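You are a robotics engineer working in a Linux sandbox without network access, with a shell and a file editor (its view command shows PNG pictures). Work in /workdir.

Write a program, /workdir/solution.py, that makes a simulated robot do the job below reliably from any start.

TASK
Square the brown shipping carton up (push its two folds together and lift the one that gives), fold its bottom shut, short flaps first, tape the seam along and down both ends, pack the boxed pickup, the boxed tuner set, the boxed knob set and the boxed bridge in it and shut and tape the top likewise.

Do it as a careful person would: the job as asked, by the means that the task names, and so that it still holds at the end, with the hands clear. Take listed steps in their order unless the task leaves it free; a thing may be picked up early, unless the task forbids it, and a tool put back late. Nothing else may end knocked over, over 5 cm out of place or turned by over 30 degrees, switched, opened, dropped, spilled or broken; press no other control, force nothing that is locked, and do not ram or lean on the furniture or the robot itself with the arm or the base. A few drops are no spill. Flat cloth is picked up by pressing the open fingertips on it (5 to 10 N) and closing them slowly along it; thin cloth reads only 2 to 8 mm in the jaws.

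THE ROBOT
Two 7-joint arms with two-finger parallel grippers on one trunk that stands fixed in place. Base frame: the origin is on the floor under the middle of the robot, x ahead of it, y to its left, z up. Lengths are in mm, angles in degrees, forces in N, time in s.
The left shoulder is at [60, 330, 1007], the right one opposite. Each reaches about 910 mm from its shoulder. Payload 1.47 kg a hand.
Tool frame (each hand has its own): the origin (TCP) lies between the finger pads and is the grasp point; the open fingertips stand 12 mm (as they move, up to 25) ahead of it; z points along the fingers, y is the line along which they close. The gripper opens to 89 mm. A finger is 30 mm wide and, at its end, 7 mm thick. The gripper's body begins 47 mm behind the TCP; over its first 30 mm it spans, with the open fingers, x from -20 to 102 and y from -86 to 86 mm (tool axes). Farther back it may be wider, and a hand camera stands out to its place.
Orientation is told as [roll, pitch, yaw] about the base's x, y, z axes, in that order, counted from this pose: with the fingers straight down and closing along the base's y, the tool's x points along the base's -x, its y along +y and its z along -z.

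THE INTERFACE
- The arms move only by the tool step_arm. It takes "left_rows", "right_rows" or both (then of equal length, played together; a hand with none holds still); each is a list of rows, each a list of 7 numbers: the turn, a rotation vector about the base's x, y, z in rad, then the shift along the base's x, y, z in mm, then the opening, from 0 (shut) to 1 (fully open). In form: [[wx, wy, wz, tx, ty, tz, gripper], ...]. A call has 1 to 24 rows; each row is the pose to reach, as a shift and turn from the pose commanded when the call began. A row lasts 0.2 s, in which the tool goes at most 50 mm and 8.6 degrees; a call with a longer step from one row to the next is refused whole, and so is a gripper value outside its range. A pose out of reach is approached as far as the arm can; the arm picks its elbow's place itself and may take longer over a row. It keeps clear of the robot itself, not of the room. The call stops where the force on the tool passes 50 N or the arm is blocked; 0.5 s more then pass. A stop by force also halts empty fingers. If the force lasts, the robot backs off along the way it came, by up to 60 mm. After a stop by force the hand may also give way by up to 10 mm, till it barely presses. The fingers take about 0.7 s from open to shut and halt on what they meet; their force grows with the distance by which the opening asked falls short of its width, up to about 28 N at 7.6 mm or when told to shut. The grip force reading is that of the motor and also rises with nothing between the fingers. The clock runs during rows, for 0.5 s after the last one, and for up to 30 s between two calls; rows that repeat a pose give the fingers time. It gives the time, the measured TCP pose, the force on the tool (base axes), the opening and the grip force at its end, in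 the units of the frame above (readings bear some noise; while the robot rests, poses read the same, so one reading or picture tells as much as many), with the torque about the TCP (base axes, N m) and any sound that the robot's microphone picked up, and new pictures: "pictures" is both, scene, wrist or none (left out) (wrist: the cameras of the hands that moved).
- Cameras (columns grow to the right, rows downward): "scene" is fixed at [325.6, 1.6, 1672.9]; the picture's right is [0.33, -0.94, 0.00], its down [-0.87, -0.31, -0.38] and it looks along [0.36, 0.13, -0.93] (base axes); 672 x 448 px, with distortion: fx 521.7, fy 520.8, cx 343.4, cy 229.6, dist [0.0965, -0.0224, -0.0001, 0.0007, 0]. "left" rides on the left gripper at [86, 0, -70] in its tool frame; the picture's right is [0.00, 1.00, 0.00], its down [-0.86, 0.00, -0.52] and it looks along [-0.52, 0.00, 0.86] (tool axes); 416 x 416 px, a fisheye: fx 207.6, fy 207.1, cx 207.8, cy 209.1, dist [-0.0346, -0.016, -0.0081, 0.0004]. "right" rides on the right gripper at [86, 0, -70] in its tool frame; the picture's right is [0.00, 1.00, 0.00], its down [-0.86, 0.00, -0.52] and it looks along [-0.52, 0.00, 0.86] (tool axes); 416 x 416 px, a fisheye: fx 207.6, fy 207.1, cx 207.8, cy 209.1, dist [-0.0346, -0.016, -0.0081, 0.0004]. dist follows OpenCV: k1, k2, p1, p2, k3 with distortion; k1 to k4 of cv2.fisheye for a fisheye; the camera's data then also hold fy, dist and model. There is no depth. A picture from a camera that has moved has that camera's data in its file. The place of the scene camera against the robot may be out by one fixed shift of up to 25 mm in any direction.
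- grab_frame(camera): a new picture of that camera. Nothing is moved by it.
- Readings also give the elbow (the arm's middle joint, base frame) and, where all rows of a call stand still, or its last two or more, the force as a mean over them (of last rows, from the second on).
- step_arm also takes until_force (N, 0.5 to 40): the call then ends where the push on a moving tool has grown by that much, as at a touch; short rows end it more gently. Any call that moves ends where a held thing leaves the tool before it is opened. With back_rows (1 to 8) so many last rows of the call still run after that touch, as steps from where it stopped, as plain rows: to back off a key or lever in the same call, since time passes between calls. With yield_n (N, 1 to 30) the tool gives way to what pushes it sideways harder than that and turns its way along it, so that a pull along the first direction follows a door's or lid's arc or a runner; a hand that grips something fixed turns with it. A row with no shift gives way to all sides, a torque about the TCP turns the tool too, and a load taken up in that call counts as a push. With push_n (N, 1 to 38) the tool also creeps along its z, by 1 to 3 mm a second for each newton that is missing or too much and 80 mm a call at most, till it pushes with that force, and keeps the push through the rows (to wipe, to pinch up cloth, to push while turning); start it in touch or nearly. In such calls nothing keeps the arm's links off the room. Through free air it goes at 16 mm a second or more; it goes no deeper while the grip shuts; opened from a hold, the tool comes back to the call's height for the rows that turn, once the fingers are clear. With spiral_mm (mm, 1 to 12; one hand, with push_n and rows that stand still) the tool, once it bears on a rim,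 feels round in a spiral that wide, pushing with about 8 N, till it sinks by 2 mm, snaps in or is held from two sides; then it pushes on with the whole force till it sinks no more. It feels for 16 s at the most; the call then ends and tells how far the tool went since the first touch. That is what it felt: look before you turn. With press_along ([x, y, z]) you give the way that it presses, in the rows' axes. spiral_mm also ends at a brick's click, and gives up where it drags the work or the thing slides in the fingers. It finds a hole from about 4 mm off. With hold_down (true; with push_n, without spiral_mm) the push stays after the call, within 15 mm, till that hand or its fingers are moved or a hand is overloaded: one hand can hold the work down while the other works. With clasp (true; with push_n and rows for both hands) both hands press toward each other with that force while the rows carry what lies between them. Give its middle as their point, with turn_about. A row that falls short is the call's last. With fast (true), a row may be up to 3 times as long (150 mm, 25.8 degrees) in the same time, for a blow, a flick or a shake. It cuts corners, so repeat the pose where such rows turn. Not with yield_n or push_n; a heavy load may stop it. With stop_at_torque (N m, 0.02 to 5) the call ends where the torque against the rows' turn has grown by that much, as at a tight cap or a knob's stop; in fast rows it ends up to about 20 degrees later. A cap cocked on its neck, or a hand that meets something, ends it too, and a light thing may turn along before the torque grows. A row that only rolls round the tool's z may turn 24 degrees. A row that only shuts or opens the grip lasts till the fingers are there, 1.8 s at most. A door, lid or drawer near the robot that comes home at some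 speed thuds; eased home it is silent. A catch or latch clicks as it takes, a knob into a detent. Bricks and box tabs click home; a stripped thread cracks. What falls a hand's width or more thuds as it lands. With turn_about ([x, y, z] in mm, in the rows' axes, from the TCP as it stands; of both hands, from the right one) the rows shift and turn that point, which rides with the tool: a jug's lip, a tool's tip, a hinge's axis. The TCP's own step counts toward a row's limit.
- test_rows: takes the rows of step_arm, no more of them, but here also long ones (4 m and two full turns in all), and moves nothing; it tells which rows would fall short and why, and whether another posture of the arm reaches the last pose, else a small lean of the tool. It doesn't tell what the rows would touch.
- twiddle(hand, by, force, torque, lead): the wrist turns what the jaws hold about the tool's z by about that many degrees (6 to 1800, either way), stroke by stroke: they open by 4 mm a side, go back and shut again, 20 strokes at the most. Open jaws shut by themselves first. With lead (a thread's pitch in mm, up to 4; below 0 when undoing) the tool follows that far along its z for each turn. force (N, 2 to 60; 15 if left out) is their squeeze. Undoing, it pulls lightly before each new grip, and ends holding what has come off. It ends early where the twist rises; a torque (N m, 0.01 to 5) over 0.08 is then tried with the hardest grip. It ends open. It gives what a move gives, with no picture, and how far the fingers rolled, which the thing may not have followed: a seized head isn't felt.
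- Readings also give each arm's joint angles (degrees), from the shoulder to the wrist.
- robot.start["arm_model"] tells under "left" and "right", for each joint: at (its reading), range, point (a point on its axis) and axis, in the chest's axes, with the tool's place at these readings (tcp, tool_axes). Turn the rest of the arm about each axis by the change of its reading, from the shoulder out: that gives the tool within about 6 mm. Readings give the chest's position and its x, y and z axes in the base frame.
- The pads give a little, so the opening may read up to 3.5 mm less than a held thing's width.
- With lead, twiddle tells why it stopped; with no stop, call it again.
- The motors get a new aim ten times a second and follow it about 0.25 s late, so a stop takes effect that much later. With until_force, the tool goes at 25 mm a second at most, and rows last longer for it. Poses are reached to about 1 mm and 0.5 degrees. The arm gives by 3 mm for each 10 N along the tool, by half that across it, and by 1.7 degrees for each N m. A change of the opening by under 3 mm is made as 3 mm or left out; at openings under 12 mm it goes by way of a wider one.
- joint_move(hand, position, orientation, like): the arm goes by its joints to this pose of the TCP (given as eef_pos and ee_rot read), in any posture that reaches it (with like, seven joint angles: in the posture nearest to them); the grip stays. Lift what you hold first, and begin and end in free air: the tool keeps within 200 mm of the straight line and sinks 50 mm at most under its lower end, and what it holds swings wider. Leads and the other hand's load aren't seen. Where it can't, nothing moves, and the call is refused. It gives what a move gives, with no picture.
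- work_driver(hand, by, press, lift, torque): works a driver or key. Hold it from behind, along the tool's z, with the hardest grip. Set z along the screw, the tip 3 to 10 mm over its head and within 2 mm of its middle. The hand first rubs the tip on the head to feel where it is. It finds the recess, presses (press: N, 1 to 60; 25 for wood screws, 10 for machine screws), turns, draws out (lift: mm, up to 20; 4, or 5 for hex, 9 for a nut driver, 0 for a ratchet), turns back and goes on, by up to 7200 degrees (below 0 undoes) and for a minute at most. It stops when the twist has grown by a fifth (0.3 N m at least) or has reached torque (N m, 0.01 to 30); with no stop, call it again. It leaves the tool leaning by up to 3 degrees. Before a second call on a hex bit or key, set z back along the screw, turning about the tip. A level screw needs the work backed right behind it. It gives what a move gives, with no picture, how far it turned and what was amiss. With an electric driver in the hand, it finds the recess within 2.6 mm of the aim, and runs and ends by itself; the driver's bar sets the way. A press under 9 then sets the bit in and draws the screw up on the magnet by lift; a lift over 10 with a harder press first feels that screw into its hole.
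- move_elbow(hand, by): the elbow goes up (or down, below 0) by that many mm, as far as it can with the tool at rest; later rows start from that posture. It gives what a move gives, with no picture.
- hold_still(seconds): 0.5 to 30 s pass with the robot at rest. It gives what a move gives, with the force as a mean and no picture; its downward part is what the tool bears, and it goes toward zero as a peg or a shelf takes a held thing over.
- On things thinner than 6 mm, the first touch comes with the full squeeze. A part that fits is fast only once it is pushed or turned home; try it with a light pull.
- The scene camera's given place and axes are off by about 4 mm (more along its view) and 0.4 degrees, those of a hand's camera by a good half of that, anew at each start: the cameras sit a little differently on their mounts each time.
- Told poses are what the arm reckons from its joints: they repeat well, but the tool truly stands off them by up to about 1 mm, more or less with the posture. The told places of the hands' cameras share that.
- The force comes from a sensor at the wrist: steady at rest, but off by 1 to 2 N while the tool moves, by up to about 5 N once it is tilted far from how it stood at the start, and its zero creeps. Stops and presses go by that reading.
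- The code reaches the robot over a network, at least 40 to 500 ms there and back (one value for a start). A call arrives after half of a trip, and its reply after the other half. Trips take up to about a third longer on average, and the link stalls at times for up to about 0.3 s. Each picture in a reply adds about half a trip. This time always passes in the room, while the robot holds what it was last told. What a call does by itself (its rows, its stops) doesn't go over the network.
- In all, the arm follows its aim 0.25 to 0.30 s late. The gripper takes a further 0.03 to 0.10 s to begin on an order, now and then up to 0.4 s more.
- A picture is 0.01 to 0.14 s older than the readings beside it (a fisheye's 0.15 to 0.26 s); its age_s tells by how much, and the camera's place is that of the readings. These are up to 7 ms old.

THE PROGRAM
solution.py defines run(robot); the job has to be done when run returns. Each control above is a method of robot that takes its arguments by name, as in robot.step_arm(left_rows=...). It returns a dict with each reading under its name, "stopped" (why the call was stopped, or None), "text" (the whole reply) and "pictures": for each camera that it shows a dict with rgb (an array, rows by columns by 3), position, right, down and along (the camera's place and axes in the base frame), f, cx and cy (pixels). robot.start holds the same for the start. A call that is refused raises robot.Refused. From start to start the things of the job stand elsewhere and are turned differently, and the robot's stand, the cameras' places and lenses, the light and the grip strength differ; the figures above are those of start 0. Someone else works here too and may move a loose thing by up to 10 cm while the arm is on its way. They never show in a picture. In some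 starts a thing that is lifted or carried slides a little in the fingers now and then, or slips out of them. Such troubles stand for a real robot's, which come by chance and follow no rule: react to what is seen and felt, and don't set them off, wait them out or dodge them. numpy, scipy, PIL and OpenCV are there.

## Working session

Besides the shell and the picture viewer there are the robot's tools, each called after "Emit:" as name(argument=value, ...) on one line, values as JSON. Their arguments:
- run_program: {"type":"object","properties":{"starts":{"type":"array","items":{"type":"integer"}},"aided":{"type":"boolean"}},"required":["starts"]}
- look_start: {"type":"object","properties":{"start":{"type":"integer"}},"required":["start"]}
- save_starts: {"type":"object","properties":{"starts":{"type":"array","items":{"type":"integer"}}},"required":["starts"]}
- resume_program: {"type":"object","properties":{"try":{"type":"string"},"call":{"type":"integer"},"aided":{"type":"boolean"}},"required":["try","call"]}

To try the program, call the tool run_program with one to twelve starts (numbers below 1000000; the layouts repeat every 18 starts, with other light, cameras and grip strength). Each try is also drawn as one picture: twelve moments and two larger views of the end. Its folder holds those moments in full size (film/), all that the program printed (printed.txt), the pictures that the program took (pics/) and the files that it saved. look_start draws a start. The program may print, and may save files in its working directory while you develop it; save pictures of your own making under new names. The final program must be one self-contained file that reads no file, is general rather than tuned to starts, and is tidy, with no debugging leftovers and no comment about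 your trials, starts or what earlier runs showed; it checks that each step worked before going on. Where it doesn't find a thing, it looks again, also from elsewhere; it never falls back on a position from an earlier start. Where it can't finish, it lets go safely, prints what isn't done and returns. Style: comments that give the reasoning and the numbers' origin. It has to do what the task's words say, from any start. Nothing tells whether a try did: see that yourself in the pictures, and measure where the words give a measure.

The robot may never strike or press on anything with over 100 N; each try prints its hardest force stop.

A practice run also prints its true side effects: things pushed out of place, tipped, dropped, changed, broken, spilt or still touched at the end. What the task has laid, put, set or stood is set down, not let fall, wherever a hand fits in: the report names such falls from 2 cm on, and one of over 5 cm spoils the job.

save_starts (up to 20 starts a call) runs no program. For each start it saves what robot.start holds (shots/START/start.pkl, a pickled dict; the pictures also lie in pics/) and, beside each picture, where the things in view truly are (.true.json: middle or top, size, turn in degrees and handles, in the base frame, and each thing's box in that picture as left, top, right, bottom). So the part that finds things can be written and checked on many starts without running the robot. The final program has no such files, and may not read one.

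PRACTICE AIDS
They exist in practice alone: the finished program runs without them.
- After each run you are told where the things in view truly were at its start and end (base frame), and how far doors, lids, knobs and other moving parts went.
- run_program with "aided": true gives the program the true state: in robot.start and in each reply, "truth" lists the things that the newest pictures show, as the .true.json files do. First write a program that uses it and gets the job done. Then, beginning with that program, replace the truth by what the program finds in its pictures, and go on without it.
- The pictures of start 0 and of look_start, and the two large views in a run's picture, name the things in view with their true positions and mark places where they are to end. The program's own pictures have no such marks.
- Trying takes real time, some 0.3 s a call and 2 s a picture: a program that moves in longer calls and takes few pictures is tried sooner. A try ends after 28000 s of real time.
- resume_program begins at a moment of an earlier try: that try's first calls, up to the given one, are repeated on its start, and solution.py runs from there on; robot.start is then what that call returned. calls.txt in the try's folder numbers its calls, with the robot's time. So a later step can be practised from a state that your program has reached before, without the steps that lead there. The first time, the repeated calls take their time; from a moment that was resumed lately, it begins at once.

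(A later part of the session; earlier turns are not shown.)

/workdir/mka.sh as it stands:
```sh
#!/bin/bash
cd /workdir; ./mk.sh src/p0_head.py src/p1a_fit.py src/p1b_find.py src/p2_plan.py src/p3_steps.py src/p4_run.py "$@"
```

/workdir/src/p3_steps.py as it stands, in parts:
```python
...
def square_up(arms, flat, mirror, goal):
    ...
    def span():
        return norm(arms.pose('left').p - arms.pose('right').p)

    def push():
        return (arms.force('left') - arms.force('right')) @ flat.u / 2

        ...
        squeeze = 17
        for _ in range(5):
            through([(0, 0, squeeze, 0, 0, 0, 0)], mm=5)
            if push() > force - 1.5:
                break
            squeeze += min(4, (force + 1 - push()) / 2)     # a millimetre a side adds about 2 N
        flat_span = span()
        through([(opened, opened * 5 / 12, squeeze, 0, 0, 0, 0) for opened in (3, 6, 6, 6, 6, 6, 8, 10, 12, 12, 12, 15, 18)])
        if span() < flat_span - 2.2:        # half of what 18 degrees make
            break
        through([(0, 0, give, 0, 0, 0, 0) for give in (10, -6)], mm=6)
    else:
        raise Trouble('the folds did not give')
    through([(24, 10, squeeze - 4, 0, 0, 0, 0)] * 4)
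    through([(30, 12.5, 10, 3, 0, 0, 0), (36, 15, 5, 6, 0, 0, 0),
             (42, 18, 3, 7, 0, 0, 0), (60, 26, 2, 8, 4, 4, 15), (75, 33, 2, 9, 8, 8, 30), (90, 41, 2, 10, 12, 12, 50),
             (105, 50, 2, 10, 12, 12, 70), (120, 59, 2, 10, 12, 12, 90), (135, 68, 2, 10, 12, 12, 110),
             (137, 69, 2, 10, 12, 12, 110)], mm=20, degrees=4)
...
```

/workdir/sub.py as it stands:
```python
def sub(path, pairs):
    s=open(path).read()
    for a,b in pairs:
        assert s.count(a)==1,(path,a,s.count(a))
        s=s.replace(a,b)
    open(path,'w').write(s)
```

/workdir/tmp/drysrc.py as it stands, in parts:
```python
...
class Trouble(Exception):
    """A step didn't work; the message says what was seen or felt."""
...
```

```bash
cd /workdir && cat > tmp/e15c.py <<'EOF'
from sub import sub
sub('src/p3_steps.py', [
("""        if span() < flat_span - 2.2:        # half of what 18 degrees make
""", """        if push() < 10:                     # this far open, it still pushes back with over 20 N
            arms.clasping = False
            raise Trouble('the folds slipped out of the fingers')
        if span() < flat_span - 2.2:        # half of what 18 degrees make
"""),
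])
EOF
./py tmp/e15c.py && ./mka.sh src/p9_dev.py
```

```text
built
```

Emit:
run_program(starts=[400,401,402,403,404,405,406,407,408,409,410,412], aided=true)

```text
start 400: the program ran to its end; ended at 743 s after 406 calls; force stops 0; side effects: none; picture: runs/068_start400/film.png
truly, at the start (base frame, mm): boxed pickup middle [758.0, 165.0, 758.0], turned -164.0 degrees; brown shipping carton inside top [613.0, 30.0, 818.0], turned 98.0 degrees; boxed tuner set middle [781.0, -78.0, 757.0], turned -122.0 degrees; boxed knob set middle [564.0, -168.0, 755.0], turned 90.0 degrees; boxed bridge middle [670.0, -233.0, 754.0], turned -12.0 degrees; brown shipping carton back top flap middle [460.0, 159.0, 751.0], turned to 0.0 degrees (shut 90.0, open 0.0); brown shipping carton back wall middle [548.0, 172.0, 751.0], turned to 178.0 degrees (shut 90.0, open 0.0); brown shipping carton front top flap middle [481.0, 11.0, 742.0], turned to 0.0 degrees (shut 90.0, open 0.0); brown shipping carton back bottom flap middle [636.0, 184.0, 751.0], turned to 0.0 degrees (shut 90.0, open 0.0); brown shipping carton left top flap middle [489.0, -19.0, 748.0], turned to 0.0 degrees (shut 90.0, open 0.0); brown shipping carton left wall middle [573.0, -6.0, 748.0], turned to 2.0 degrees (shut 90.0, open 0.0); red tape gun middle [585.0, -388.0, 769.0], turned -4.0 degrees; wound copper coil middle [655.0, 350.0, 746.0], turned -90.0 degrees; brown shipping carton front bottom flap middle [657.0, 36.0, 742.0], turned to 0.0 degrees (shut 90.0, open 0.0); brown shipping carton left bottom flap middle [657.0, 6.0, 748.0], turned to 0.0 degrees (shut 90.0, open 0.0); flat ceramic magnet middle [705.0, 350.0, 743.0], turned -90.0 degrees
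truly, at the end (base frame, mm): brown shipping carton middle [499.0, -36.0, 792.0], turned 176.0 degrees; brown shipping carton left top flap middle [570.0, 34.0, 839.0], turned to 90.0 degrees (shut 90.0, open 0.0); brown shipping carton front top flap middle [501.0, 2.0, 843.0], turned to 90.3 degrees (shut 90.0, open 0.0); brown shipping carton left wall middle [608.0, 33.0, 792.0], turned to 88.1 degrees (shut 90.0, open 0.0); brown shipping carton right top flap middle [434.0, 47.0, 839.0], turned to 90.0 degrees (shut 90.0, open 0.0); brown shipping carton right wall middle [395.0, 48.0, 792.0], turned to 88.1 degrees (shut 90.0, open 0.0); brown shipping carton back top flap middle [502.0, 79.0, 843.0], turned to 90.3 degrees (shut 90.0, open 0.0); brown shipping carton back wall middle [505.0, 117.0, 792.0], turned to 91.9 degrees (shut 90.0, open 0.0); carton leaflet middle [965.0, -81.0, 873.0], turned -84.0 degrees; red tape gun middle [586.0, -388.0, 769.0], turned -4.0 degrees; wound copper coil middle [655.0, 350.0, 746.0], turned -90.0 degrees
truly, parts that move: brown shipping carton back top flap turns from 90 (shut) to 0 (open) degrees: 0 at the start, -1.1 to 90.3 on the way, 90.3 at the end; brown shipping carton back wall turns from 90 (shut) to 0 (open) degrees: 178 at the start, 45 to 178 on the way, 91.9 at the end; brown shipping carton front top flap turns from 90 (shut) to 0 (open) degrees: 0 at the start, -0.7 to 90.3 on the way, 90.3 at the end; brown shipping carton back bottom flap turns from 90 (shut) to 0 (open) degrees: 0 at the start, 0 to 90.3 on the way, 90 at the end; brown shipping carton left top flap turns from 90 (shut) to 0 (open) degrees: 0 at the start, 0 to 110.4 on the way, 90 at the end; brown shipping carton left wall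 turns from 90 (shut) to 0 (open) degrees: 2 at the start, 2 to 135 on the way, 88.1 at the end; brown shipping carton front bottom flap turns from 90 (shut) to 0 (open) degrees: 0 at the start, -0.1 to 90.3 on the way, 90 at the end; brown shipping carton left bottom flap turns from 90 (shut) to 0 (open) degrees: 0 at the start, 0 to 120.3 on the way, 89.7 at the end
[365] Trying to pack the tuner set: the tuner set is no longer where it was.
[471] Trying to pack the knob set: the knob set left the right hand.
[520] Trying to pack the bridge: the bridge left the right hand.

start 401: the program ran to its end; ended at 880 s after 436 calls; force stops 0; side effects: none; picture: runs/068_start401/film.png
truly, at the start (base frame, mm): brown shipping carton middle [573.0, -69.0, 742.0], turned -86.0 degrees; boxed pickup middle [675.0, 104.0, 758.0], turned 0.0 degrees; brown shipping carton inside top [528.0, -73.0, 818.0], turned -86.0 degrees; boxed tuner set middle [840.0, -34.0, 757.0], turned -145.0 degrees; boxed knob set middle [818.0, -161.0, 755.0], turned -90.0 degrees; boxed bridge middle [804.0, -281.0, 754.0], turned -61.0 degrees; brown shipping carton back bottom flap middle [495.0, -225.0, 751.0], turned to 0.0 degrees (shut 90.0, open 0.0); brown shipping carton front bottom flap middle [484.0, -76.0, 742.0], turned to 0.0 degrees (shut 90.0, open 0.0); brown shipping carton back wall middle [584.0, -219.0, 751.0], turned to 178.0 degrees (shut 90.0, open 0.0); brown shipping carton left bottom flap middle [486.0, -45.0, 748.0], turned to 0.0 degrees (shut 90.0, open 0.0); brown shipping carton left wall middle [570.0, -39.0, 748.0], turned to 2.0 degrees (shut 90.0, open 0.0); brown shipping carton back top flap middle [672.0, -212.0,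 751.0], turned to 0.0 degrees (shut 90.0, open 0.0); brown shipping carton front top flap middle [661.0, -63.0, 742.0], turned to 0.0 degrees (shut 90.0, open 0.0); brown shipping carton left top flap middle [655.0, -33.0, 748.0], turned to 0.0 degrees (shut 90.0, open 0.0); red tape gun middle [659.0, -426.0, 769.0], turned -3.0 degrees
truly, at the end (base frame, mm): brown shipping carton middle [559.0, 24.0, 792.0], turned -6.0 degrees; brown shipping carton right top flap middle [621.0, -62.0, 839.0], turned to 90.0 degrees (shut 90.0, open 0.0); brown shipping carton back top flap middle [552.0, -91.0, 843.0], turned to 90.2 degrees (shut 90.0, open 0.0); brown shipping carton right wall middle [659.0, -65.0, 792.0], turned to 87.6 degrees (shut 90.0, open 0.0); brown shipping carton left top flap middle [485.0, -44.0, 839.0], turned to 90.0 degrees (shut 90.0, open 0.0); brown shipping carton left wall middle [447.0, -41.0, 792.0], turned to 87.6 degrees (shut 90.0, open 0.0); brown shipping carton front top flap middle [554.0, -14.0, 843.0], turned to 90.3 degrees (shut 90.0, open 0.0); brown shipping carton back wall middle [547.0, -129.0, 792.0], turned to 92.4 degrees (shut 90.0, open 0.0); red tape gun middle [654.0, -423.0, 769.0], turned 0.0 degrees; carton leaflet middle [1042.0, -206.0, 873.0], turned -98.0 degrees
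truly, parts that move: brown shipping carton back bottom flap turns from 90 (shut) to 0 (open) degrees: 0 at the start, -1.3 to 90.3 on the way, 90 at the end; brown shipping carton front bottom flap turns from 90 (shut) to 0 (open) degrees: 0 at the start, -1.6 to 90.3 on the way, 90 at the end; brown shipping carton back wall turns from 90 (shut) to 0 (open) degrees: 178 at the start, 45 to 178 on the way, 92.4 at the end; brown shipping carton left bottom flap turns from 90 (shut) to 0 (open) degrees: 0 at the start, 0 to 123.6 on the way, 89.7 at the end; brown shipping carton left wall turns from 90 (shut) to 0 (open) degrees: 2 at the start, 2 to 135 on the way, 87.6 at the end; brown shipping carton back top flap turns from 90 (shut) to 0 (open) degrees: 0 at the start, -1.5 to 90.3 on the way, 90.2 at the end; brown shipping carton front top flap turns from 90 (shut) to 0 (open) degrees: 0 at the start, -1.5 to 90.3 on the way, 90.3 at the end; brown shipping carton left top flap turns from 90 (shut) to 0 (open) degrees: 0 at the start, 0 to 109.8 on the way, 90 at the end
[180] Trying to tape the bottom: the gun has slid in the jaws.
[526] Trying to pack the knob set: the knob set is no longer where it was.

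start 402: the program ran to its end; ended at 738 s after 377 calls; force stops 0; side effects: none; picture: runs/068_start402/film.png
truly, at the start (base frame, mm): boxed pickup middle [739.0, 90.0, 758.0], turned -115.0 degrees; brown shipping carton inside top [494.0, -46.0, 818.0], turned -94.0 degrees; boxed tuner set middle [725.0, -37.0, 757.0], turned 146.0 degrees; boxed knob set middle [533.0, 135.0, 755.0], turned 20.0 degrees; boxed bridge middle [752.0, -172.0, 754.0], turned 93.0 degrees; brown shipping carton back bottom flap middle [439.0, -192.0, 751.0], turned to 0.0 degrees (shut 90.0, open 0.0); brown shipping carton back wall middle [527.0, -199.0, 751.0], turned to 178.0 degrees (shut 90.0, open 0.0); brown shipping carton front bottom flap middle [450.0, -43.0, 742.0], turned to 0.0 degrees (shut 90.0, open 0.0); brown shipping carton left bottom flap middle [456.0, -13.0, 748.0], turned to 0.0 degrees (shut 90.0, open 0.0); brown shipping carton back top flap middle [616.0, -206.0, 751.0], turned to 0.0 degrees (shut 90.0, open 0.0); brown shipping carton left wall middle [541.0, -19.0, 748.0], turned to 2.0 degrees (shut 90.0, open 0.0); red tape gun middle [518.0, -377.0, 769.0], turned 5.0 degrees; brown shipping carton front top flap middle [627.0, -56.0, 742.0], turned to 0.0 degrees (shut 90.0, open 0.0); brown shipping carton left top flap middle [626.0, -26.0, 748.0], turned to 0.0 degrees (shut 90.0, open 0.0); wound copper coil middle [605.0, 350.0, 746.0], turned -90.0 degrees; flat ceramic magnet middle [655.0, 350.0, 743.0], turned -90.0 degrees
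truly, at the end (base frame, mm): brown shipping carton middle [496.0, 67.0, 792.0], turned -12.0 degrees; brown shipping carton right top flap middle [549.0, -24.0, 839.0], turned to 90.0 degrees (shut 90.0, open 0.0); brown shipping carton back top flap middle [476.0, -47.0, 843.0], turned to 90.3 degrees (shut 90.0, open 0.0); brown shipping carton right wall middle [586.0, -31.0, 792.0], turned to 88.5 degrees (shut 90.0, open 0.0); brown shipping carton left top flap middle [415.0, 6.0, 839.0], turned to 90.0 degrees (shut 90.0, open 0.0); brown shipping carton left wall middle [377.0, 13.0, 792.0], turned to 88.5 degrees (shut 90.0, open 0.0); brown shipping carton front top flap middle [488.0, 30.0, 843.0], turned to 90.3 degrees (shut 90.0, open 0.0); brown shipping carton back wall middle [468.0, -84.0, 792.0], turned to 91.5 degrees (shut 90.0, open 0.0); red tape gun middle [516.0, -378.0, 769.0], turned 5.0 degrees; carton leaflet middle [935.0, -130.0, 873.0], turned -85.0 degrees
truly, parts that move: brown shipping carton back bottom flap turns from 90 (shut) to 0 (open) degrees: 0 at the start, -0.6 to 90.3 on the way, 90 at the end; brown shipping carton back wall turns from 90 (shut) to 0 (open) degrees: 178 at the start, 45 to 178 on the way, 91.5 at the end; brown shipping carton front bottom flap turns from 90 (shut) to 0 (open) degrees: 0 at the start, -0.3 to 90.2 on the way, 90 at the end; brown shipping carton left bottom flap turns from 90 (shut) to 0 (open) degrees: 0 at the start, 0 to 121.8 on the way, 89.7 at the end; brown shipping carton back top flap turns from 90 (shut) to 0 (open) degrees: 0 at the start, -1.1 to 90.3 on the way, 90.3 at the end; brown shipping carton left wall turns from 90 (shut) to 0 (open) degrees: 2 at the start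, 2 to 135 on the way, 88.5 at the end; brown shipping carton front top flap turns from 90 (shut) to 0 (open) degrees: 0 at the start, -1.5 to 90.3 on the way, 90.3 at the end; brown shipping carton left top flap turns from 90 (shut) to 0 (open) degrees: 0 at the start, 0 to 110.3 on the way, 90 at the end
[332] Trying to pack the pickup: the pickup left the left hand.

start 403: the program ran to its end; ended at 702 s after 404 calls; force stops 0; side effects: none; picture: runs/068_start403/film.png
truly, at the start (base frame, mm): boxed pickup middle [728.0, 149.0, 758.0], turned 144.0 degrees; brown shipping carton inside top [545.0, -64.0, 818.0], turned -119.0 degrees; boxed tuner set middle [787.0, -5.0, 757.0], turned 30.0 degrees; boxed knob set middle [779.0, -137.0, 755.0], turned 73.0 degrees; boxed bridge middle [783.0, -263.0, 754.0], turned 0.0 degrees; brown shipping carton back wall middle [512.0, -217.0, 751.0], turned to 178.0 degrees (shut 90.0, open 0.0); brown shipping carton back top flap middle [589.0, -260.0, 751.0], turned to 0.0 degrees (shut 90.0, open 0.0); brown shipping carton back bottom flap middle [434.0, -174.0, 751.0], turned to 0.0 degrees (shut 90.0, open 0.0); red tape gun middle [665.0, -390.0, 769.0], turned 5.0 degrees; brown shipping carton left bottom flap middle [524.0, -18.0, 748.0], turned to 0.0 degrees (shut 90.0, open 0.0); brown shipping carton front bottom flap middle [506.0, -42.0, 742.0], turned to 0.0 degrees (shut 90.0, open 0.0); brown shipping carton left wall middle [599.0, -59.0, 748.0], turned to 2.0 degrees (shut 90.0, open 0.0); brown shipping carton front top flap middle [662.0, -128.0, 742.0], turned to 0.0 degrees (shut 90.0, open 0.0); brown shipping carton left top flap middle [673.0, -100.0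, 748.0], turned to 0.0 degrees (shut 90.0, open 0.0); wound copper coil middle [655.0, 350.0, 746.0], turned -90.0 degrees; flat ceramic magnet middle [705.0, 350.0, 743.0], turned -90.0 degrees
truly, at the end (base frame, mm): brown shipping carton middle [510.0, 111.0, 792.0], turned -8.0 degrees; brown shipping carton right top flap middle [568.0, 25.0, 839.0], turned to 89.9 degrees (shut 90.0, open 0.0); brown shipping carton back top flap middle [496.0, -3.0, 843.0], turned to 90.2 degrees (shut 90.0, open 0.0); brown shipping carton left top flap middle [432.0, 46.0, 839.0], turned to 89.9 degrees (shut 90.0, open 0.0); brown shipping carton right wall middle [606.0, 20.0, 792.0], turned to 88.9 degrees (shut 90.0, open 0.0); brown shipping carton left wall middle [395.0, 50.0, 792.0], turned to 88.9 degrees (shut 90.0, open 0.0); brown shipping carton front top flap middle [505.0, 74.0, 843.0], turned to 90.2 degrees (shut 90.0, open 0.0); brown shipping carton back wall middle [491.0, -41.0, 792.0], turned to 91.1 degrees (shut 90.0, open 0.0); carton leaflet middle [972.0, -55.0, 873.0], turned -90.0 degrees; red tape gun middle [666.0, -393.0, 769.0], turned 7.0 degrees
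truly, parts that move: brown shipping carton back wall turns from 90 (shut) to 0 (open) degrees: 178 at the start, 45 to 178 on the way, 91.1 at the end; brown shipping carton back top flap turns from 90 (shut) to 0 (open) degrees: 0 at the start, -1.2 to 90.2 on the way, 90.2 at the end; brown shipping carton back bottom flap turns from 90 (shut) to 0 (open) degrees: 0 at the start, -1 to 90.3 on the way, 90 at the end; brown shipping carton left bottom flap turns from 90 (shut) to 0 (open) degrees: 0 at the start, 0 to 126.6 on the way, 89.7 at the end; brown shipping carton front bottom flap turns from 90 (shut) to 0 (open) degrees: 0 at the start, -2.2 to 90.3 on the way, 90 at the end; brown shipping carton left wall turns from 90 (shut) to 0 (open) degrees: 2 at the start, 2 to 135 on the way, 88.9 at the end; brown shipping carton front top flap turns from 90 (shut) to 0 (open) degrees: 0 at the start, -1.1 to 90.2 on the way, 90.2 at the end; brown shipping carton left top flap turns from 90 (shut) to 0 (open) degrees: 0 at the start, 0 to 108.6 on the way, 89.9 at the end

start 404: the program ran to its end; ended at 627 s after 367 calls; force stops 0; side effects: none; picture: runs/068_start404/film.png
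truly, at the start (base frame, mm): boxed pickup middle [607.0, 270.0, 758.0], turned 168.0 degrees; brown shipping carton inside top [520.0, 70.0, 818.0], turned -90.0 degrees; boxed tuner set middle [745.0, 176.0, 757.0], turned 96.0 degrees; boxed knob set middle [805.0, 0.0, 755.0], turned -123.0 degrees; boxed bridge middle [798.0, -123.0, 754.0], turned 63.0 degrees; brown shipping carton left bottom flap middle [480.0, 100.0, 748.0], turned to 0.0 degrees (shut 90.0, open 0.0); brown shipping carton front bottom flap middle [476.0, 70.0, 742.0], turned to 0.0 degrees (shut 90.0, open 0.0); brown shipping carton left wall middle [565.0, 100.0, 748.0], turned to 2.0 degrees (shut 90.0, open 0.0); brown shipping carton back bottom flap middle [476.0, -80.0, 751.0], turned to 0.0 degrees (shut 90.0, open 0.0); brown shipping carton back wall middle [565.0, -80.0, 751.0], turned to 178.0 degrees (shut 90.0, open 0.0); brown shipping carton left top flap middle [650.0, 100.0, 748.0], turned to 0.0 degrees (shut 90.0, open 0.0); red tape gun middle [563.0, -282.0, 769.0], turned 0.0 degrees; brown shipping carton front top flap middle [654.0, 70.0, 742.0], turned to 0.0 degrees (shut 90.0, open 0.0); brown shipping carton back top flap middle [654.0, -80.0, 751.0], turned to 0.0 degrees (shut 90.0, open 0.0); wound copper coil middle [655.0, 450.0, 746.0], turned -90.0 degrees; flat ceramic magnet middle [705.0, 450.0, 743.0], turned -90.0 degrees
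truly, at the end (base frame, mm): brown shipping carton middle [510.0, 114.0, 792.0], turned -6.0 degrees; brown shipping carton right top flap middle [572.0, 30.0, 839.0], turned to 90.0 degrees (shut 90.0, open 0.0); brown shipping carton back top flap middle [501.0, -1.0, 843.0], turned to 90.2 degrees (shut 90.0, open 0.0); brown shipping carton right wall middle [610.0, 26.0, 792.0], turned to 88.8 degrees (shut 90.0, open 0.0); brown shipping carton left top flap middle [436.0, 45.0, 839.0], turned to 90.0 degrees (shut 90.0, open 0.0); brown shipping carton left wall middle [398.0, 48.0, 792.0], turned to 88.8 degrees (shut 90.0, open 0.0); brown shipping carton front top flap middle [506.0, 76.0, 843.0], turned to 90.3 degrees (shut 90.0, open 0.0); brown shipping carton back wall middle [497.0, -39.0, 792.0], turned to 91.2 degrees (shut 90.0, open 0.0); red tape gun middle [563.0, -280.0, 769.0], turned 1.0 degrees; carton leaflet middle [954.0, -20.0, 873.0], turned -90.0 degrees
truly, parts that move: brown shipping carton left bottom flap turns from 90 (shut) to 0 (open) degrees: 0 at the start, 0 to 123.4 on the way, 89.7 at the end; brown shipping carton front bottom flap turns from 90 (shut) to 0 (open) degrees: 0 at the start, -0.1 to 90.3 on the way, 90 at the end; brown shipping carton left wall turns from 90 (shut) to 0 (open) degrees: 2 at the start, 2 to 135 on the way, 88.8 at the end; brown shipping carton back bottom flap turns from 90 (shut) to 0 (open) degrees: 0 at the start, -0.2 to 90.3 on the way, 90 at the end; brown shipping carton back wall turns from 90 (shut) to 0 (open) degrees: 178 at the start, 45 to 178 on the way, 91.2 at the end; brown shipping carton left top flap turns from 90 (shut) to 0 (open) degrees: 0 at the start, 0 to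 109.9 on the way, 90 at the end; brown shipping carton front top flap turns from 90 (shut) to 0 (open) degrees: 0 at the start, -0.8 to 90.3 on the way, 90.3 at the end; brown shipping carton back top flap turns from 90 (shut) to 0 (open) degrees: 0 at the start, -0.7 to 90.3 on the way, 90.2 at the end

start 405: the program ran to its end; ended at 585 s after 323 calls; force stops 0; side effects: none; picture: runs/068_start405/film.png
truly, at the start (base frame, mm): boxed pickup middle [624.0, 225.0, 758.0], turned -115.0 degrees; brown shipping carton inside top [450.0, 33.0, 818.0], turned -104.0 degrees; boxed tuner set middle [712.0, 43.0, 757.0], turned -86.0 degrees; boxed knob set middle [693.0, -93.0, 755.0], turned 67.0 degrees; boxed bridge middle [708.0, -205.0, 754.0], turned -69.0 degrees; brown shipping carton left bottom flap middle [417.0, 72.0, 748.0], turned to 0.0 degrees (shut 90.0, open 0.0); brown shipping carton left wall middle [500.0, 52.0, 748.0], turned to 2.0 degrees (shut 90.0, open 0.0); brown shipping carton front bottom flap middle [407.0, 44.0, 742.0], turned to 0.0 degrees (shut 90.0, open 0.0); brown shipping carton left top flap middle [583.0, 32.0, 748.0], turned to 0.0 degrees (shut 90.0, open 0.0); brown shipping carton front top flap middle [579.0, 2.0, 742.0], turned to 0.0 degrees (shut 90.0, open 0.0); wound copper coil middle [605.0, 400.0, 746.0], turned -90.0 degrees; brown shipping carton back bottom flap middle [371.0, -102.0, 751.0], turned to 0.0 degrees (shut 90.0, open 0.0); red tape gun middle [505.0, -347.0, 769.0], turned 0.0 degrees; brown shipping carton back wall middle [458.0, -123.0, 751.0], turned to 178.0 degrees (shut 90.0, open 0.0); flat ceramic magnet middle [655.0, 400.0, 743.0], turned -90.0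 degrees; brown shipping carton right bottom flap middle [368.0, -132.0, 744.0], turned to -0.0 degrees (shut 90.0, open 0.0)
truly, at the end (base frame, mm): brown shipping carton middle [502.0, 113.0, 792.0], turned -7.0 degrees; brown shipping carton right top flap middle [563.0, 27.0, 839.0], turned to 89.8 degrees (shut 90.0, open 0.0); brown shipping carton back top flap middle [493.0, -2.0, 843.0], turned to 90.0 degrees (shut 90.0, open 0.0); brown shipping carton right wall middle [601.0, 23.0, 792.0], turned to 87.9 degrees (shut 90.0, open 0.0); brown shipping carton left top flap middle [427.0, 46.0, 839.0], turned to 89.8 degrees (shut 90.0, open 0.0); brown shipping carton left wall middle [389.0, 49.0, 792.0], turned to 87.9 degrees (shut 90.0, open 0.0); brown shipping carton front top flap middle [498.0, 75.0, 843.0], turned to 90.1 degrees (shut 90.0, open 0.0); brown shipping carton back wall middle [488.0, -40.0, 792.0], turned to 92.1 degrees (shut 90.0, open 0.0); carton leaflet middle [889.0, -58.0, 873.0], turned -92.0 degrees; red tape gun middle [504.0, -346.0, 769.0], turned 1.0 degrees
truly, parts that move: brown shipping carton left bottom flap turns from 90 (shut) to 0 (open) degrees: 0 at the start, 0 to 123.4 on the way, 89.7 at the end; brown shipping carton left wall turns from 90 (shut) to 0 (open) degrees: 2 at the start, 2 to 135 on the way, 87.9 at the end; brown shipping carton front bottom flap turns from 90 (shut) to 0 (open) degrees: 0 at the start, -0.3 to 90.3 on the way, 90 at the end; brown shipping carton left top flap turns from 90 (shut) to 0 (open) degrees: 0 at the start, 0 to 110.4 on the way, 89.8 at the end; brown shipping carton front top flap turns from 90 (shut) to 0 (open) degrees: 0 at the start, 0 to 90.1 on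 the way, 90.1 at the end; brown shipping carton back bottom flap turns from 90 (shut) to 0 (open) degrees: 0 at the start, -0.4 to 90.3 on the way, 90 at the end; brown shipping carton back wall turns from 90 (shut) to 0 (open) degrees: 178 at the start, 45 to 178 on the way, 92.1 at the end; brown shipping carton right bottom flap turns from 90 (shut) to 0 (open) degrees: -0 at the start, -0 to 123 on the way, 89.7 at the end

start 406: the program ran to its end; ended at 602 s after 348 calls; force stops 0; side effects: none; picture: runs/068_start406/film.png
truly, at the start (base frame, mm): boxed pickup middle [724.0, 174.0, 758.0], turned 34.0 degrees; brown shipping carton inside top [442.0, -9.0, 818.0], turned -81.0 degrees; boxed tuner set middle [726.0, 24.0, 757.0], turned 28.0 degrees; boxed knob set middle [686.0, -97.0, 755.0], turned -83.0 degrees; boxed bridge middle [721.0, -213.0, 754.0], turned -50.0 degrees; brown shipping carton back bottom flap middle [421.0, -164.0, 751.0], turned to 0.0 degrees (shut 90.0, open 0.0); brown shipping carton back wall middle [509.0, -151.0, 751.0], turned to 178.0 degrees (shut 90.0, open 0.0); brown shipping carton front bottom flap middle [398.0, -16.0, 742.0], turned to 0.0 degrees (shut 90.0, open 0.0); brown shipping carton back top flap middle [597.0, -137.0, 751.0], turned to 0.0 degrees (shut 90.0, open 0.0); brown shipping carton left bottom flap middle [397.0, 14.0, 748.0], turned to 0.0 degrees (shut 90.0, open 0.0); brown shipping carton left wall middle [481.0, 27.0, 748.0], turned to 2.0 degrees (shut 90.0, open 0.0); brown shipping carton front top flap middle [573.0, 11.0, 742.0], turned to 0.0 degrees (shut 90.0, open 0.0); brown shipping carton left top flap middle [565.0, 40.0, 748.0], turned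 to 0.0 degrees (shut 90.0, open 0.0); red tape gun middle [565.0, -370.0, 769.0], turned 6.0 degrees; wound copper coil middle [605.0, 350.0, 746.0], turned -90.0 degrees; flat ceramic magnet middle [655.0, 350.0, 743.0], turned -90.0 degrees
truly, at the end (base frame, mm): brown shipping carton middle [499.0, 127.0, 792.0], turned -7.0 degrees; brown shipping carton right top flap middle [560.0, 40.0, 839.0], turned to 90.0 degrees (shut 90.0, open 0.0); brown shipping carton back top flap middle [490.0, 12.0, 843.0], turned to 90.3 degrees (shut 90.0, open 0.0); brown shipping carton right wall middle [598.0, 37.0, 792.0], turned to 87.7 degrees (shut 90.0, open 0.0); brown shipping carton left top flap middle [424.0, 60.0, 839.0], turned to 90.0 degrees (shut 90.0, open 0.0); brown shipping carton left wall middle [386.0, 63.0, 792.0], turned to 87.7 degrees (shut 90.0, open 0.0); brown shipping carton front top flap middle [494.0, 89.0, 843.0], turned to 90.3 degrees (shut 90.0, open 0.0); brown shipping carton back wall middle [485.0, -26.0, 792.0], turned to 92.3 degrees (shut 90.0, open 0.0); carton leaflet middle [937.0, -31.0, 873.0], turned -101.0 degrees; red tape gun middle [566.0, -369.0, 769.0], turned 6.0 degrees; wound copper coil middle [605.0, 350.0, 746.0], turned -90.0 degrees; steel pole piece middle [811.0, 302.0, 756.0], turned -90.0 degrees; flat ceramic magnet middle [655.0, 350.0, 743.0], turned -90.0 degrees
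truly, parts that move: brown shipping carton back bottom flap turns from 90 (shut) to 0 (open) degrees: 0 at the start, -0.1 to 90.3 on the way, 90 at the end; brown shipping carton back wall turns from 90 (shut) to 0 (open) degrees: 178 at the start, 45 to 178 on the way, 92.3 at the end; brown shipping carton front bottom flap turns from 90 (shut) to 0 (open) degrees: 0 at the start, -0.1 to 90.3 on the way, 90 at the end; brown shipping carton back top flap turns from 90 (shut) to 0 (open) degrees: 0 at the start, -1 to 90.3 on the way, 90.3 at the end; brown shipping carton left bottom flap turns from 90 (shut) to 0 (open) degrees: 0 at the start, 0 to 122.8 on the way, 89.7 at the end; brown shipping carton left wall turns from 90 (shut) to 0 (open) degrees: 2 at the start, 2 to 135 on the way, 87.7 at the end; brown shipping carton front top flap turns from 90 (shut) to 0 (open) degrees: 0 at the start, -0.6 to 90.3 on the way, 90.3 at the end; brown shipping carton left top flap turns from 90 (shut) to 0 (open) degrees: 0 at the start, 0 to 109 on the way, 90 at the end

start 407: the program ran to its end; ended at 743 s after 387 calls; force stops 0; side effects: none; picture: runs/068_start407/film.png
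truly, at the start (base frame, mm): boxed pickup middle [640.0, 157.0, 758.0], turned 39.0 degrees; brown shipping carton inside top [508.0, -37.0, 818.0], turned -83.0 degrees; boxed tuner set middle [772.0, 50.0, 757.0], turned 0.0 degrees; boxed knob set middle [758.0, -42.0, 755.0], turned 152.0 degrees; boxed bridge middle [770.0, -293.0, 754.0], turned 107.0 degrees; brown shipping carton back bottom flap middle [484.0, -191.0, 751.0], turned to 0.0 degrees (shut 90.0, open 0.0); brown shipping carton back wall middle [572.0, -180.0, 751.0], turned to 178.0 degrees (shut 90.0, open 0.0); brown shipping carton front bottom flap middle [464.0, -43.0, 742.0], turned to 0.0 degrees (shut 90.0, open 0.0); brown shipping carton left bottom flap middle [464.0, -12.0, 748.0], turned to 0.0 degrees (shut 90.0, open 0.0); red tape gun middle [556.0, -345.0, 769.0], turned -8.0 degrees; brown shipping carton left wall middle [548.0, -1.0, 748.0], turned to 2.0 degrees (shut 90.0, open 0.0); brown shipping carton back top flap middle [660.0, -168.0, 751.0], turned to 0.0 degrees (shut 90.0, open 0.0); brown shipping carton front top flap middle [640.0, -20.0, 742.0], turned to 0.0 degrees (shut 90.0, open 0.0); brown shipping carton left top flap middle [632.0, 10.0, 748.0], turned to 0.0 degrees (shut 90.0, open 0.0)
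truly, at the end (base frame, mm): brown shipping carton middle [515.0, 54.0, 792.0], turned -13.0 degrees; brown shipping carton right top flap middle [567.0, -39.0, 839.0], turned to 90.0 degrees (shut 90.0, open 0.0); brown shipping carton back top flap middle [495.0, -60.0, 843.0], turned to 90.2 degrees (shut 90.0, open 0.0); brown shipping carton right wall middle [605.0, -46.0, 792.0], turned to 87.6 degrees (shut 90.0, open 0.0); brown shipping carton left top flap middle [434.0, -5.0, 839.0], turned to 90.0 degrees (shut 90.0, open 0.0); brown shipping carton left wall middle [397.0, 3.0, 792.0], turned to 87.6 degrees (shut 90.0, open 0.0); brown shipping carton front top flap middle [506.0, 16.0, 843.0], turned to 90.3 degrees (shut 90.0, open 0.0); brown shipping carton back wall middle [486.0, -97.0, 792.0], turned to 92.4 degrees (shut 90.0, open 0.0); red tape gun middle [556.0, -344.0, 769.0], turned -7.0 degrees; carton leaflet middle [967.0, -101.0, 873.0], turned -82.0 degrees
truly, parts that move: brown shipping carton back bottom flap turns from 90 (shut) to 0 (open) degrees: 0 at the start, -1.3 to 90.3 on the way, 90 at the end; brown shipping carton back wall turns from 90 (shut) to 0 (open) degrees: 178 at the start, 45 to 178 on the way, 92.4 at the end; brown shipping carton front bottom flap turns from 90 (shut) to 0 (open) degrees: 0 at the start, -1.5 to 90.3 on the way, 90 at the end; brown shipping carton left bottom flap turns from 90 (shut) to 0 (open) degrees: 0 at the start, 0 to 121.7 on the way, 89.7 at the end; brown shipping carton left wall turns from 90 (shut) to 0 (open) degrees: 2 at the start, 2 to 135 on the way, 87.6 at the end; brown shipping carton back top flap turns from 90 (shut) to 0 (open) degrees: 0 at the start,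 -1.3 to 90.3 on the way, 90.2 at the end; brown shipping carton front top flap turns from 90 (shut) to 0 (open) degrees: 0 at the start, -0.6 to 90.3 on the way, 90.3 at the end; brown shipping carton left top flap turns from 90 (shut) to 0 (open) degrees: 0 at the start, 0 to 110.1 on the way, 90 at the end

start 408: the program ran to its end; ended at 552 s after 339 calls; force stops 0; side effects: none; picture: runs/068_start408/film.png
truly, at the start (base frame, mm): brown shipping carton middle [514.0, 2.0, 742.0], turned -91.0 degrees; boxed pickup middle [462.0, 179.0, 758.0], turned -64.0 degrees; brown shipping carton inside top [469.0, 3.0, 818.0], turned -91.0 degrees; boxed tuner set middle [742.0, 54.0, 757.0], turned -7.0 degrees; boxed knob set middle [764.0, 165.0, 755.0], turned -137.0 degrees; boxed bridge middle [778.0, -106.0, 754.0], turned 68.0 degrees; brown shipping carton back bottom flap middle [422.0, -146.0, 751.0], turned to 0.0 degrees (shut 90.0, open 0.0); brown shipping carton back wall middle [511.0, -148.0, 751.0], turned to 178.0 degrees (shut 90.0, open 0.0); wound copper coil middle [605.0, 350.0, 746.0], turned -90.0 degrees; brown shipping carton front bottom flap middle [425.0, 4.0, 742.0], turned to 0.0 degrees (shut 90.0, open 0.0); brown shipping carton left bottom flap middle [429.0, 34.0, 748.0], turned to 0.0 degrees (shut 90.0, open 0.0); brown shipping carton back top flap middle [600.0, -149.0, 751.0], turned to 0.0 degrees (shut 90.0, open 0.0); brown shipping carton left wall middle [514.0, 32.0, 748.0], turned to 2.0 degrees (shut 90.0, open 0.0); flat ceramic magnet middle [655.0, 350.0, 743.0], turned -90.0 degrees; brown shipping carton front top flap middle [602.0, 1.0, 742.0], turned to 0.0 degrees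 (shut 90.0, open 0.0); brown shipping carton left top flap middle [599.0, 31.0, 748.0], turned to 0.0 degrees (shut 90.0, open 0.0)
truly, at the end (base frame, mm): brown shipping carton middle [499.0, 88.0, 866.0], turned 158.0 degrees; boxed pickup middle [462.0, 179.0, 758.0], turned -64.0 degrees; brown shipping carton inside top [470.0, 17.0, 911.0], turned 158.0 degrees; boxed tuner set middle [742.0, 54.0, 757.0], turned -7.0 degrees; boxed knob set middle [764.0, 165.0, 755.0], turned -137.0 degrees; boxed bridge middle [778.0, -106.0, 754.0], turned 68.0 degrees; red tape gun middle [466.0, -251.0, 789.0], turned 132.0 degrees; brown shipping carton front bottom flap middle [485.0, 52.0, 917.0], turned to 90.3 degrees (shut 90.0, open 0.0); brown shipping carton right bottom flap middle [403.0, 43.0, 913.0], turned to 90.0 degrees (shut 90.0, open 0.0); brown shipping carton back wall middle [435.0, -52.0, 866.0], turned to 92.3 degrees (shut 90.0, open 0.0); brown shipping carton right wall middle [368.0, 58.0, 866.0], turned to 87.7 degrees (shut 90.0, open 0.0); brown shipping carton back bottom flap middle [450.0, -17.0, 917.0], turned to 90.2 degrees (shut 90.0, open 0.0); brown shipping carton left bottom flap middle [531.0, -7.0, 913.0], turned to 90.0 degrees (shut 90.0, open 0.0); brown shipping carton front top flap middle [499.0, 87.0, 778.0], turned to 1.4 degrees (shut 90.0, open 0.0); wound copper coil middle [605.0, 350.0, 746.0], turned -90.0 degrees; brown shipping carton left wall middle [566.0, -23.0, 866.0], turned to 87.7 degrees (shut 90.0, open 0.0)
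truly, parts that move: brown shipping carton back bottom flap turns from 90 (shut) to 0 (open) degrees: 0 at the start, -1.3 to 90.3 on the way, 90.2 at the end; brown shipping carton back wall turns from 90 (shut) to 0 (open) degrees: 178 at the start, 45 to 178 on the way, 92.3 at the end; brown shipping carton front bottom flap turns from 90 (shut) to 0 (open) degrees: 0 at the start, -1.3 to 90.3 on the way, 90.3 at the end; brown shipping carton left bottom flap turns from 90 (shut) to 0 (open) degrees: 0 at the start, 0 to 123.3 on the way, 90 at the end; brown shipping carton back top flap turns from 90 (shut) to 0 (open) degrees: 0 at the start, -0.8 to 1.5 on the way, 0.3 at the end; brown shipping carton left wall turns from 90 (shut) to 0 (open) degrees: 2 at the start, 2 to 135 on the way, 87.7 at the end; brown shipping carton front top flap turns from 90 (shut) to 0 (open) degrees: 0 at the start, 0 to 4.1 on the way, 1.4 at the end; brown shipping carton left top flap turns from 90 (shut) to 0 (open) degrees: 0 at the start, 0 to 0 on the way, 0 at the end
[182] Trying to tape the bottom: the gun has slid in the jaws.
[188] Letting go: the right hand fell short of its pose.
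[188] Letting go: the right hand fell short of its pose.
[239] Trying to tape the bottom: the gun has slid in the jaws.
[239] Letting go: the gun left the right hand.
[335] Trying to tape the bottom: the right hand fell short of its pose.
[335] Letting go: the right hand fell short of its pose.
[335] Letting go: the right hand fell short of its pose.
[335] Letting go: the right hand fell short of its pose.
[406] Trying to put the gun back: not to be seen: gun.
[447] Trying to put the gun back: not to be seen: gun.
[462] Trying to put the gun back: not to be seen: gun.
[477] Trying to put the gun back: not to be seen: gun.
[493] Trying to put the gun back: not to be seen: gun.
[507] Trying to put the gun back: not to be seen: gun.
[522] Trying to put the gun back: not to be seen: gun.
[537] Trying to put the gun back: not to be seen: gun.
[552] Stopped: eight tries to put the gun back failed. Not done: put the gun back; turn the carton over; pack the pickup; pack the tuner set; pack the knob set; pack the bridge; fold the short top flaps; fold the long top flaps; tape the top; put the gun back.

start 409: the program ran to its end; ended at 651 s after 349 calls; force stops 0; side effects: none; picture: runs/068_start409/film.png
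truly, at the start (base frame, mm): boxed pickup middle [668.0, 209.0, 758.0], turned -90.0 degrees; brown shipping carton inside top [437.0, 99.0, 818.0], turned -95.0 degrees; boxed tuner set middle [670.0, 69.0, 757.0], turned -102.0 degrees; boxed knob set middle [658.0, -58.0, 755.0], turned 115.0 degrees; boxed bridge middle [736.0, -169.0, 754.0], turned 46.0 degrees; brown shipping carton back wall middle [469.0, -54.0, 751.0], turned to 178.0 degrees (shut 90.0, open 0.0); brown shipping carton back bottom flap middle [381.0, -47.0, 751.0], turned to 0.0 degrees (shut 90.0, open 0.0); brown shipping carton left bottom flap middle [400.0, 133.0, 748.0], turned to 0.0 degrees (shut 90.0, open 0.0); brown shipping carton back top flap middle [558.0, -61.0, 751.0], turned to 0.0 degrees (shut 90.0, open 0.0); brown shipping carton left wall middle [484.0, 125.0, 748.0], turned to 2.0 degrees (shut 90.0, open 0.0); brown shipping carton front bottom flap middle [393.0, 103.0, 742.0], turned to 0.0 degrees (shut 90.0, open 0.0); red tape gun middle [544.0, -301.0, 769.0], turned -1.0 degrees; brown shipping carton left top flap middle [569.0, 118.0, 748.0], turned to 0.0 degrees (shut 90.0, open 0.0); brown shipping carton front top flap middle [570.0, 88.0, 742.0], turned to 0.0 degrees (shut 90.0, open 0.0); wound copper coil middle [605.0, 400.0, 746.0], turned -90.0 degrees; flat ceramic magnet middle [655.0, 400.0, 743.0], turned -90.0 degrees
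truly, at the end (base frame, mm): brown shipping carton middle [461.0, 148.0, 792.0], turned -6.0 degrees; brown shipping carton right top flap middle [523.0, 63.0, 839.0], turned to 90.0 degrees (shut 90.0, open 0.0); brown shipping carton back top flap middle [453.0, 33.0, 843.0], turned to 90.2 degrees (shut 90.0, open 0.0); brown shipping carton right wall middle [561.0, 60.0, 792.0], turned to 88.2 degrees (shut 90.0, open 0.0); brown shipping carton left top flap middle [386.0, 80.0, 839.0], turned to 90.0 degrees (shut 90.0, open 0.0); brown shipping carton left wall middle [348.0, 83.0, 792.0], turned to 88.2 degrees (shut 90.0, open 0.0); brown shipping carton front top flap middle [456.0, 110.0, 843.0], turned to 90.3 degrees (shut 90.0, open 0.0); brown shipping carton back wall middle [448.0, -5.0, 792.0], turned to 91.8 degrees (shut 90.0, open 0.0); red tape gun middle [544.0, -301.0, 769.0], turned 0.0 degrees; carton leaflet middle [938.0, -94.0, 873.0], turned -83.0 degrees
truly, parts that move: brown shipping carton back wall turns from 90 (shut) to 0 (open) degrees: 178 at the start, 45 to 178 on the way, 91.8 at the end; brown shipping carton back bottom flap turns from 90 (shut) to 0 (open) degrees: 0 at the start, -0.2 to 90.3 on the way, 90 at the end; brown shipping carton left bottom flap turns from 90 (shut) to 0 (open) degrees: 0 at the start, 0 to 123.9 on the way, 89.7 at the end; brown shipping carton back top flap turns from 90 (shut) to 0 (open) degrees: 0 at the start, -1.1 to 90.3 on the way, 90.2 at the end; brown shipping carton left wall turns from 90 (shut) to 0 (open) degrees: 2 at the start, 2 to 135 on the way, 88.2 at the end; brown shipping carton front bottom flap turns from 90 (shut) to 0 (open) degrees: 0 at the start, -0.1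 to 90.3 on the way, 90 at the end; brown shipping carton left top flap turns from 90 (shut) to 0 (open) degrees: 0 at the start, 0 to 108.5 on the way, 90 at the end; brown shipping carton front top flap turns from 90 (shut) to 0 (open) degrees: 0 at the start, -0.6 to 90.3 on the way, 90.3 at the end
[313] Trying to pack the tuner set: the tuner set is no longer where it was.
[430] Trying to pack the bridge: the bridge left the right hand.

start 410: the program ran to its end; ended at 787 s after 372 calls; force stops 0; side effects: none; picture: runs/068_start410/film.png
truly, at the start (base frame, mm): boxed pickup middle [705.0, 253.0, 758.0], turned -5.0 degrees; brown shipping carton inside top [484.0, 194.0, 818.0], turned -114.0 degrees; boxed tuner set middle [712.0, -35.0, 757.0], turned -177.0 degrees; boxed knob set middle [775.0, 82.0, 755.0], turned -47.0 degrees; boxed bridge middle [749.0, -136.0, 754.0], turned 140.0 degrees; red tape gun middle [489.0, -223.0, 769.0], turned 4.0 degrees; brown shipping carton back top flap middle [546.0, 3.0, 751.0], turned to 0.0 degrees (shut 90.0, open 0.0); brown shipping carton back wall middle [465.0, 39.0, 751.0], turned to 178.0 degrees (shut 90.0, open 0.0); brown shipping carton right bottom flap middle [375.0, 45.0, 744.0], turned to -0.0 degrees (shut 90.0, open 0.0); brown shipping carton back bottom flap middle [384.0, 74.0, 751.0], turned to 0.0 degrees (shut 90.0, open 0.0); brown shipping carton left bottom flap middle [459.0, 238.0, 748.0], turned to 0.0 degrees (shut 90.0, open 0.0); brown shipping carton front bottom flap middle [444.0, 212.0, 742.0], turned to 0.0 degrees (shut 90.0, open 0.0); brown shipping carton left wall middle [537.0, 204.0, 748.0], turned to 2.0 degrees (shut 90.0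, open 0.0); wound copper coil middle [605.0, 500.0, 746.0], turned -90.0 degrees; brown shipping carton front top flap middle [606.0, 141.0, 742.0], turned to 0.0 degrees (shut 90.0, open 0.0); brown shipping carton left top flap middle [615.0, 170.0, 748.0], turned to 0.0 degrees (shut 90.0, open 0.0)
truly, at the end (base frame, mm): brown shipping carton middle [457.0, 177.0, 792.0], turned -6.0 degrees; brown shipping carton right top flap middle [520.0, 93.0, 839.0], turned to 90.0 degrees (shut 90.0, open 0.0); brown shipping carton back top flap middle [451.0, 62.0, 843.0], turned to 90.2 degrees (shut 90.0, open 0.0); brown shipping carton right wall middle [559.0, 90.0, 792.0], turned to 87.9 degrees (shut 90.0, open 0.0); brown shipping carton left top flap middle [384.0, 109.0, 839.0], turned to 90.0 degrees (shut 90.0, open 0.0); brown shipping carton left wall middle [346.0, 111.0, 792.0], turned to 87.9 degrees (shut 90.0, open 0.0); brown shipping carton front top flap middle [453.0, 139.0, 843.0], turned to 90.3 degrees (shut 90.0, open 0.0); brown shipping carton back wall middle [447.0, 24.0, 792.0], turned to 92.1 degrees (shut 90.0, open 0.0); red tape gun middle [489.0, -221.0, 769.0], turned 5.0 degrees; carton leaflet middle [948.0, 98.0, 873.0], turned -94.0 degrees
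truly, parts that move: brown shipping carton back top flap turns from 90 (shut) to 0 (open) degrees: 0 at the start, -1 to 90.2 on the way, 90.2 at the end; brown shipping carton back wall turns from 90 (shut) to 0 (open) degrees: 178 at the start, 45 to 178 on the way, 92.1 at the end; brown shipping carton right bottom flap turns from 90 (shut) to 0 (open) degrees: -0 at the start, -0 to 120.9 on the way, 89.9 at the end; brown shipping carton back bottom flap turns from 90 (shut) to 0 (open) degrees: 0 at the start, 0 to 90.3 on the way, 90 at the end; brown shipping carton left bottom flap turns from 90 (shut) to 0 (open) degrees: 0 at the start, 0 to 123.6 on the way, 89.7 at the end; brown shipping carton front bottom flap turns from 90 (shut) to 0 (open) degrees: 0 at the start, 0 to 90.3 on the way, 90 at the end; brown shipping carton left wall turns from 90 (shut) to 0 (open) degrees: 2 at the start, 2 to 135 on the way, 87.9 at the end; brown shipping carton front top flap turns from 90 (shut) to 0 (open) degrees: 0 at the start, -0.7 to 90.3 on the way, 90.3 at the end

start 412: the program ran to its end; ended at 814 s after 404 calls; force stops 0; side effects: none; picture: runs/068_start412/film.png
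truly, at the start (base frame, mm): boxed pickup middle [678.0, 92.0, 758.0], turned -100.0 degrees; brown shipping carton inside top [590.0, -99.0, 818.0], turned -94.0 degrees; boxed tuner set middle [801.0, -31.0, 757.0], turned -91.0 degrees; boxed knob set middle [812.0, -165.0, 755.0], turned -103.0 degrees; boxed bridge middle [777.0, -304.0, 754.0], turned -92.0 degrees; brown shipping carton back bottom flap middle [535.0, -246.0, 751.0], turned to 0.0 degrees (shut 90.0, open 0.0); brown shipping carton left bottom flap middle [552.0, -67.0, 748.0], turned to 0.0 degrees (shut 90.0, open 0.0); brown shipping carton front bottom flap middle [546.0, -96.0, 742.0], turned to 0.0 degrees (shut 90.0, open 0.0); brown shipping carton back wall middle [624.0, -252.0, 751.0], turned to 178.0 degrees (shut 90.0, open 0.0); brown shipping carton left wall middle [636.0, -72.0, 748.0], turned to 2.0 degrees (shut 90.0, open 0.0); wound copper coil middle [705.0, 300.0, 746.0], turned -90.0 degrees
truly, at the end (base frame, mm): brown shipping carton middle [560.0, 116.0, 792.0], turned -6.0 degrees; brown shipping carton right top flap middle [622.0, 31.0, 839.0], turned to 89.9 degrees (shut 90.0, open 0.0); brown shipping carton back top flap middle [551.0, 1.0, 843.0], turned to 90.2 degrees (shut 90.0, open 0.0); brown shipping carton right wall middle [660.0, 28.0, 792.0], turned to 88.7 degrees (shut 90.0, open 0.0); brown shipping carton left top flap middle [485.0, 47.0, 839.0], turned to 89.9 degrees (shut 90.0, open 0.0); brown shipping carton left wall middle [447.0, 51.0, 792.0], turned to 88.7 degrees (shut 90.0, open 0.0); brown shipping carton front top flap middle [556.0, 78.0, 843.0], turned to 90.2 degrees (shut 90.0, open 0.0); brown shipping carton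 back wall middle [547.0, -37.0, 792.0], turned to 91.3 degrees (shut 90.0, open 0.0); carton leaflet middle [957.0, -85.0, 873.0], turned -89.0 degrees; wound copper coil middle [705.0, 300.0, 746.0], turned -90.0 degrees; flat ceramic magnet middle [755.0, 300.0, 743.0], turned -90.0 degrees; red tape gun middle [661.0, -430.0, 769.0], turned 1.0 degrees; steel pole piece middle [911.0, 252.0, 756.0], turned -90.0 degrees
truly, parts that move: brown shipping carton back bottom flap turns from 90 (shut) to 0 (open) degrees: 0 at the start, -1.1 to 90.3 on the way, 90 at the end; brown shipping carton left bottom flap turns from 90 (shut) to 0 (open) degrees: 0 at the start, 0 to 121.9 on the way, 89.7 at the end; brown shipping carton front bottom flap turns from 90 (shut) to 0 (open) degrees: 0 at the start, -1.4 to 90.3 on the way, 90 at the end; brown shipping carton back wall turns from 90 (shut) to 0 (open) degrees: 178 at the start, 45 to 178 on the way, 91.3 at the end; brown shipping carton left wall turns from 90 (shut) to 0 (open) degrees: 2 at the start, 2 to 135 on the way, 88.7 at the end; brown shipping carton back top flap turns from 90 (shut) to 0 (open) degrees: 0 at the start, -0.8 to 90.2 on the way, 90.2 at the end; brown shipping carton front top flap turns from 90 (shut) to 0 (open) degrees: 0 at the start, 0 to 90.2 on the way, 90.2 at the end; brown shipping carton left top flap turns from 90 (shut) to 0 (open) degrees: 0 at the start, 0 to 109.5 on the way, 89.9 at the end
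[568] Trying to pack the bridge: the bridge left the right hand.
```

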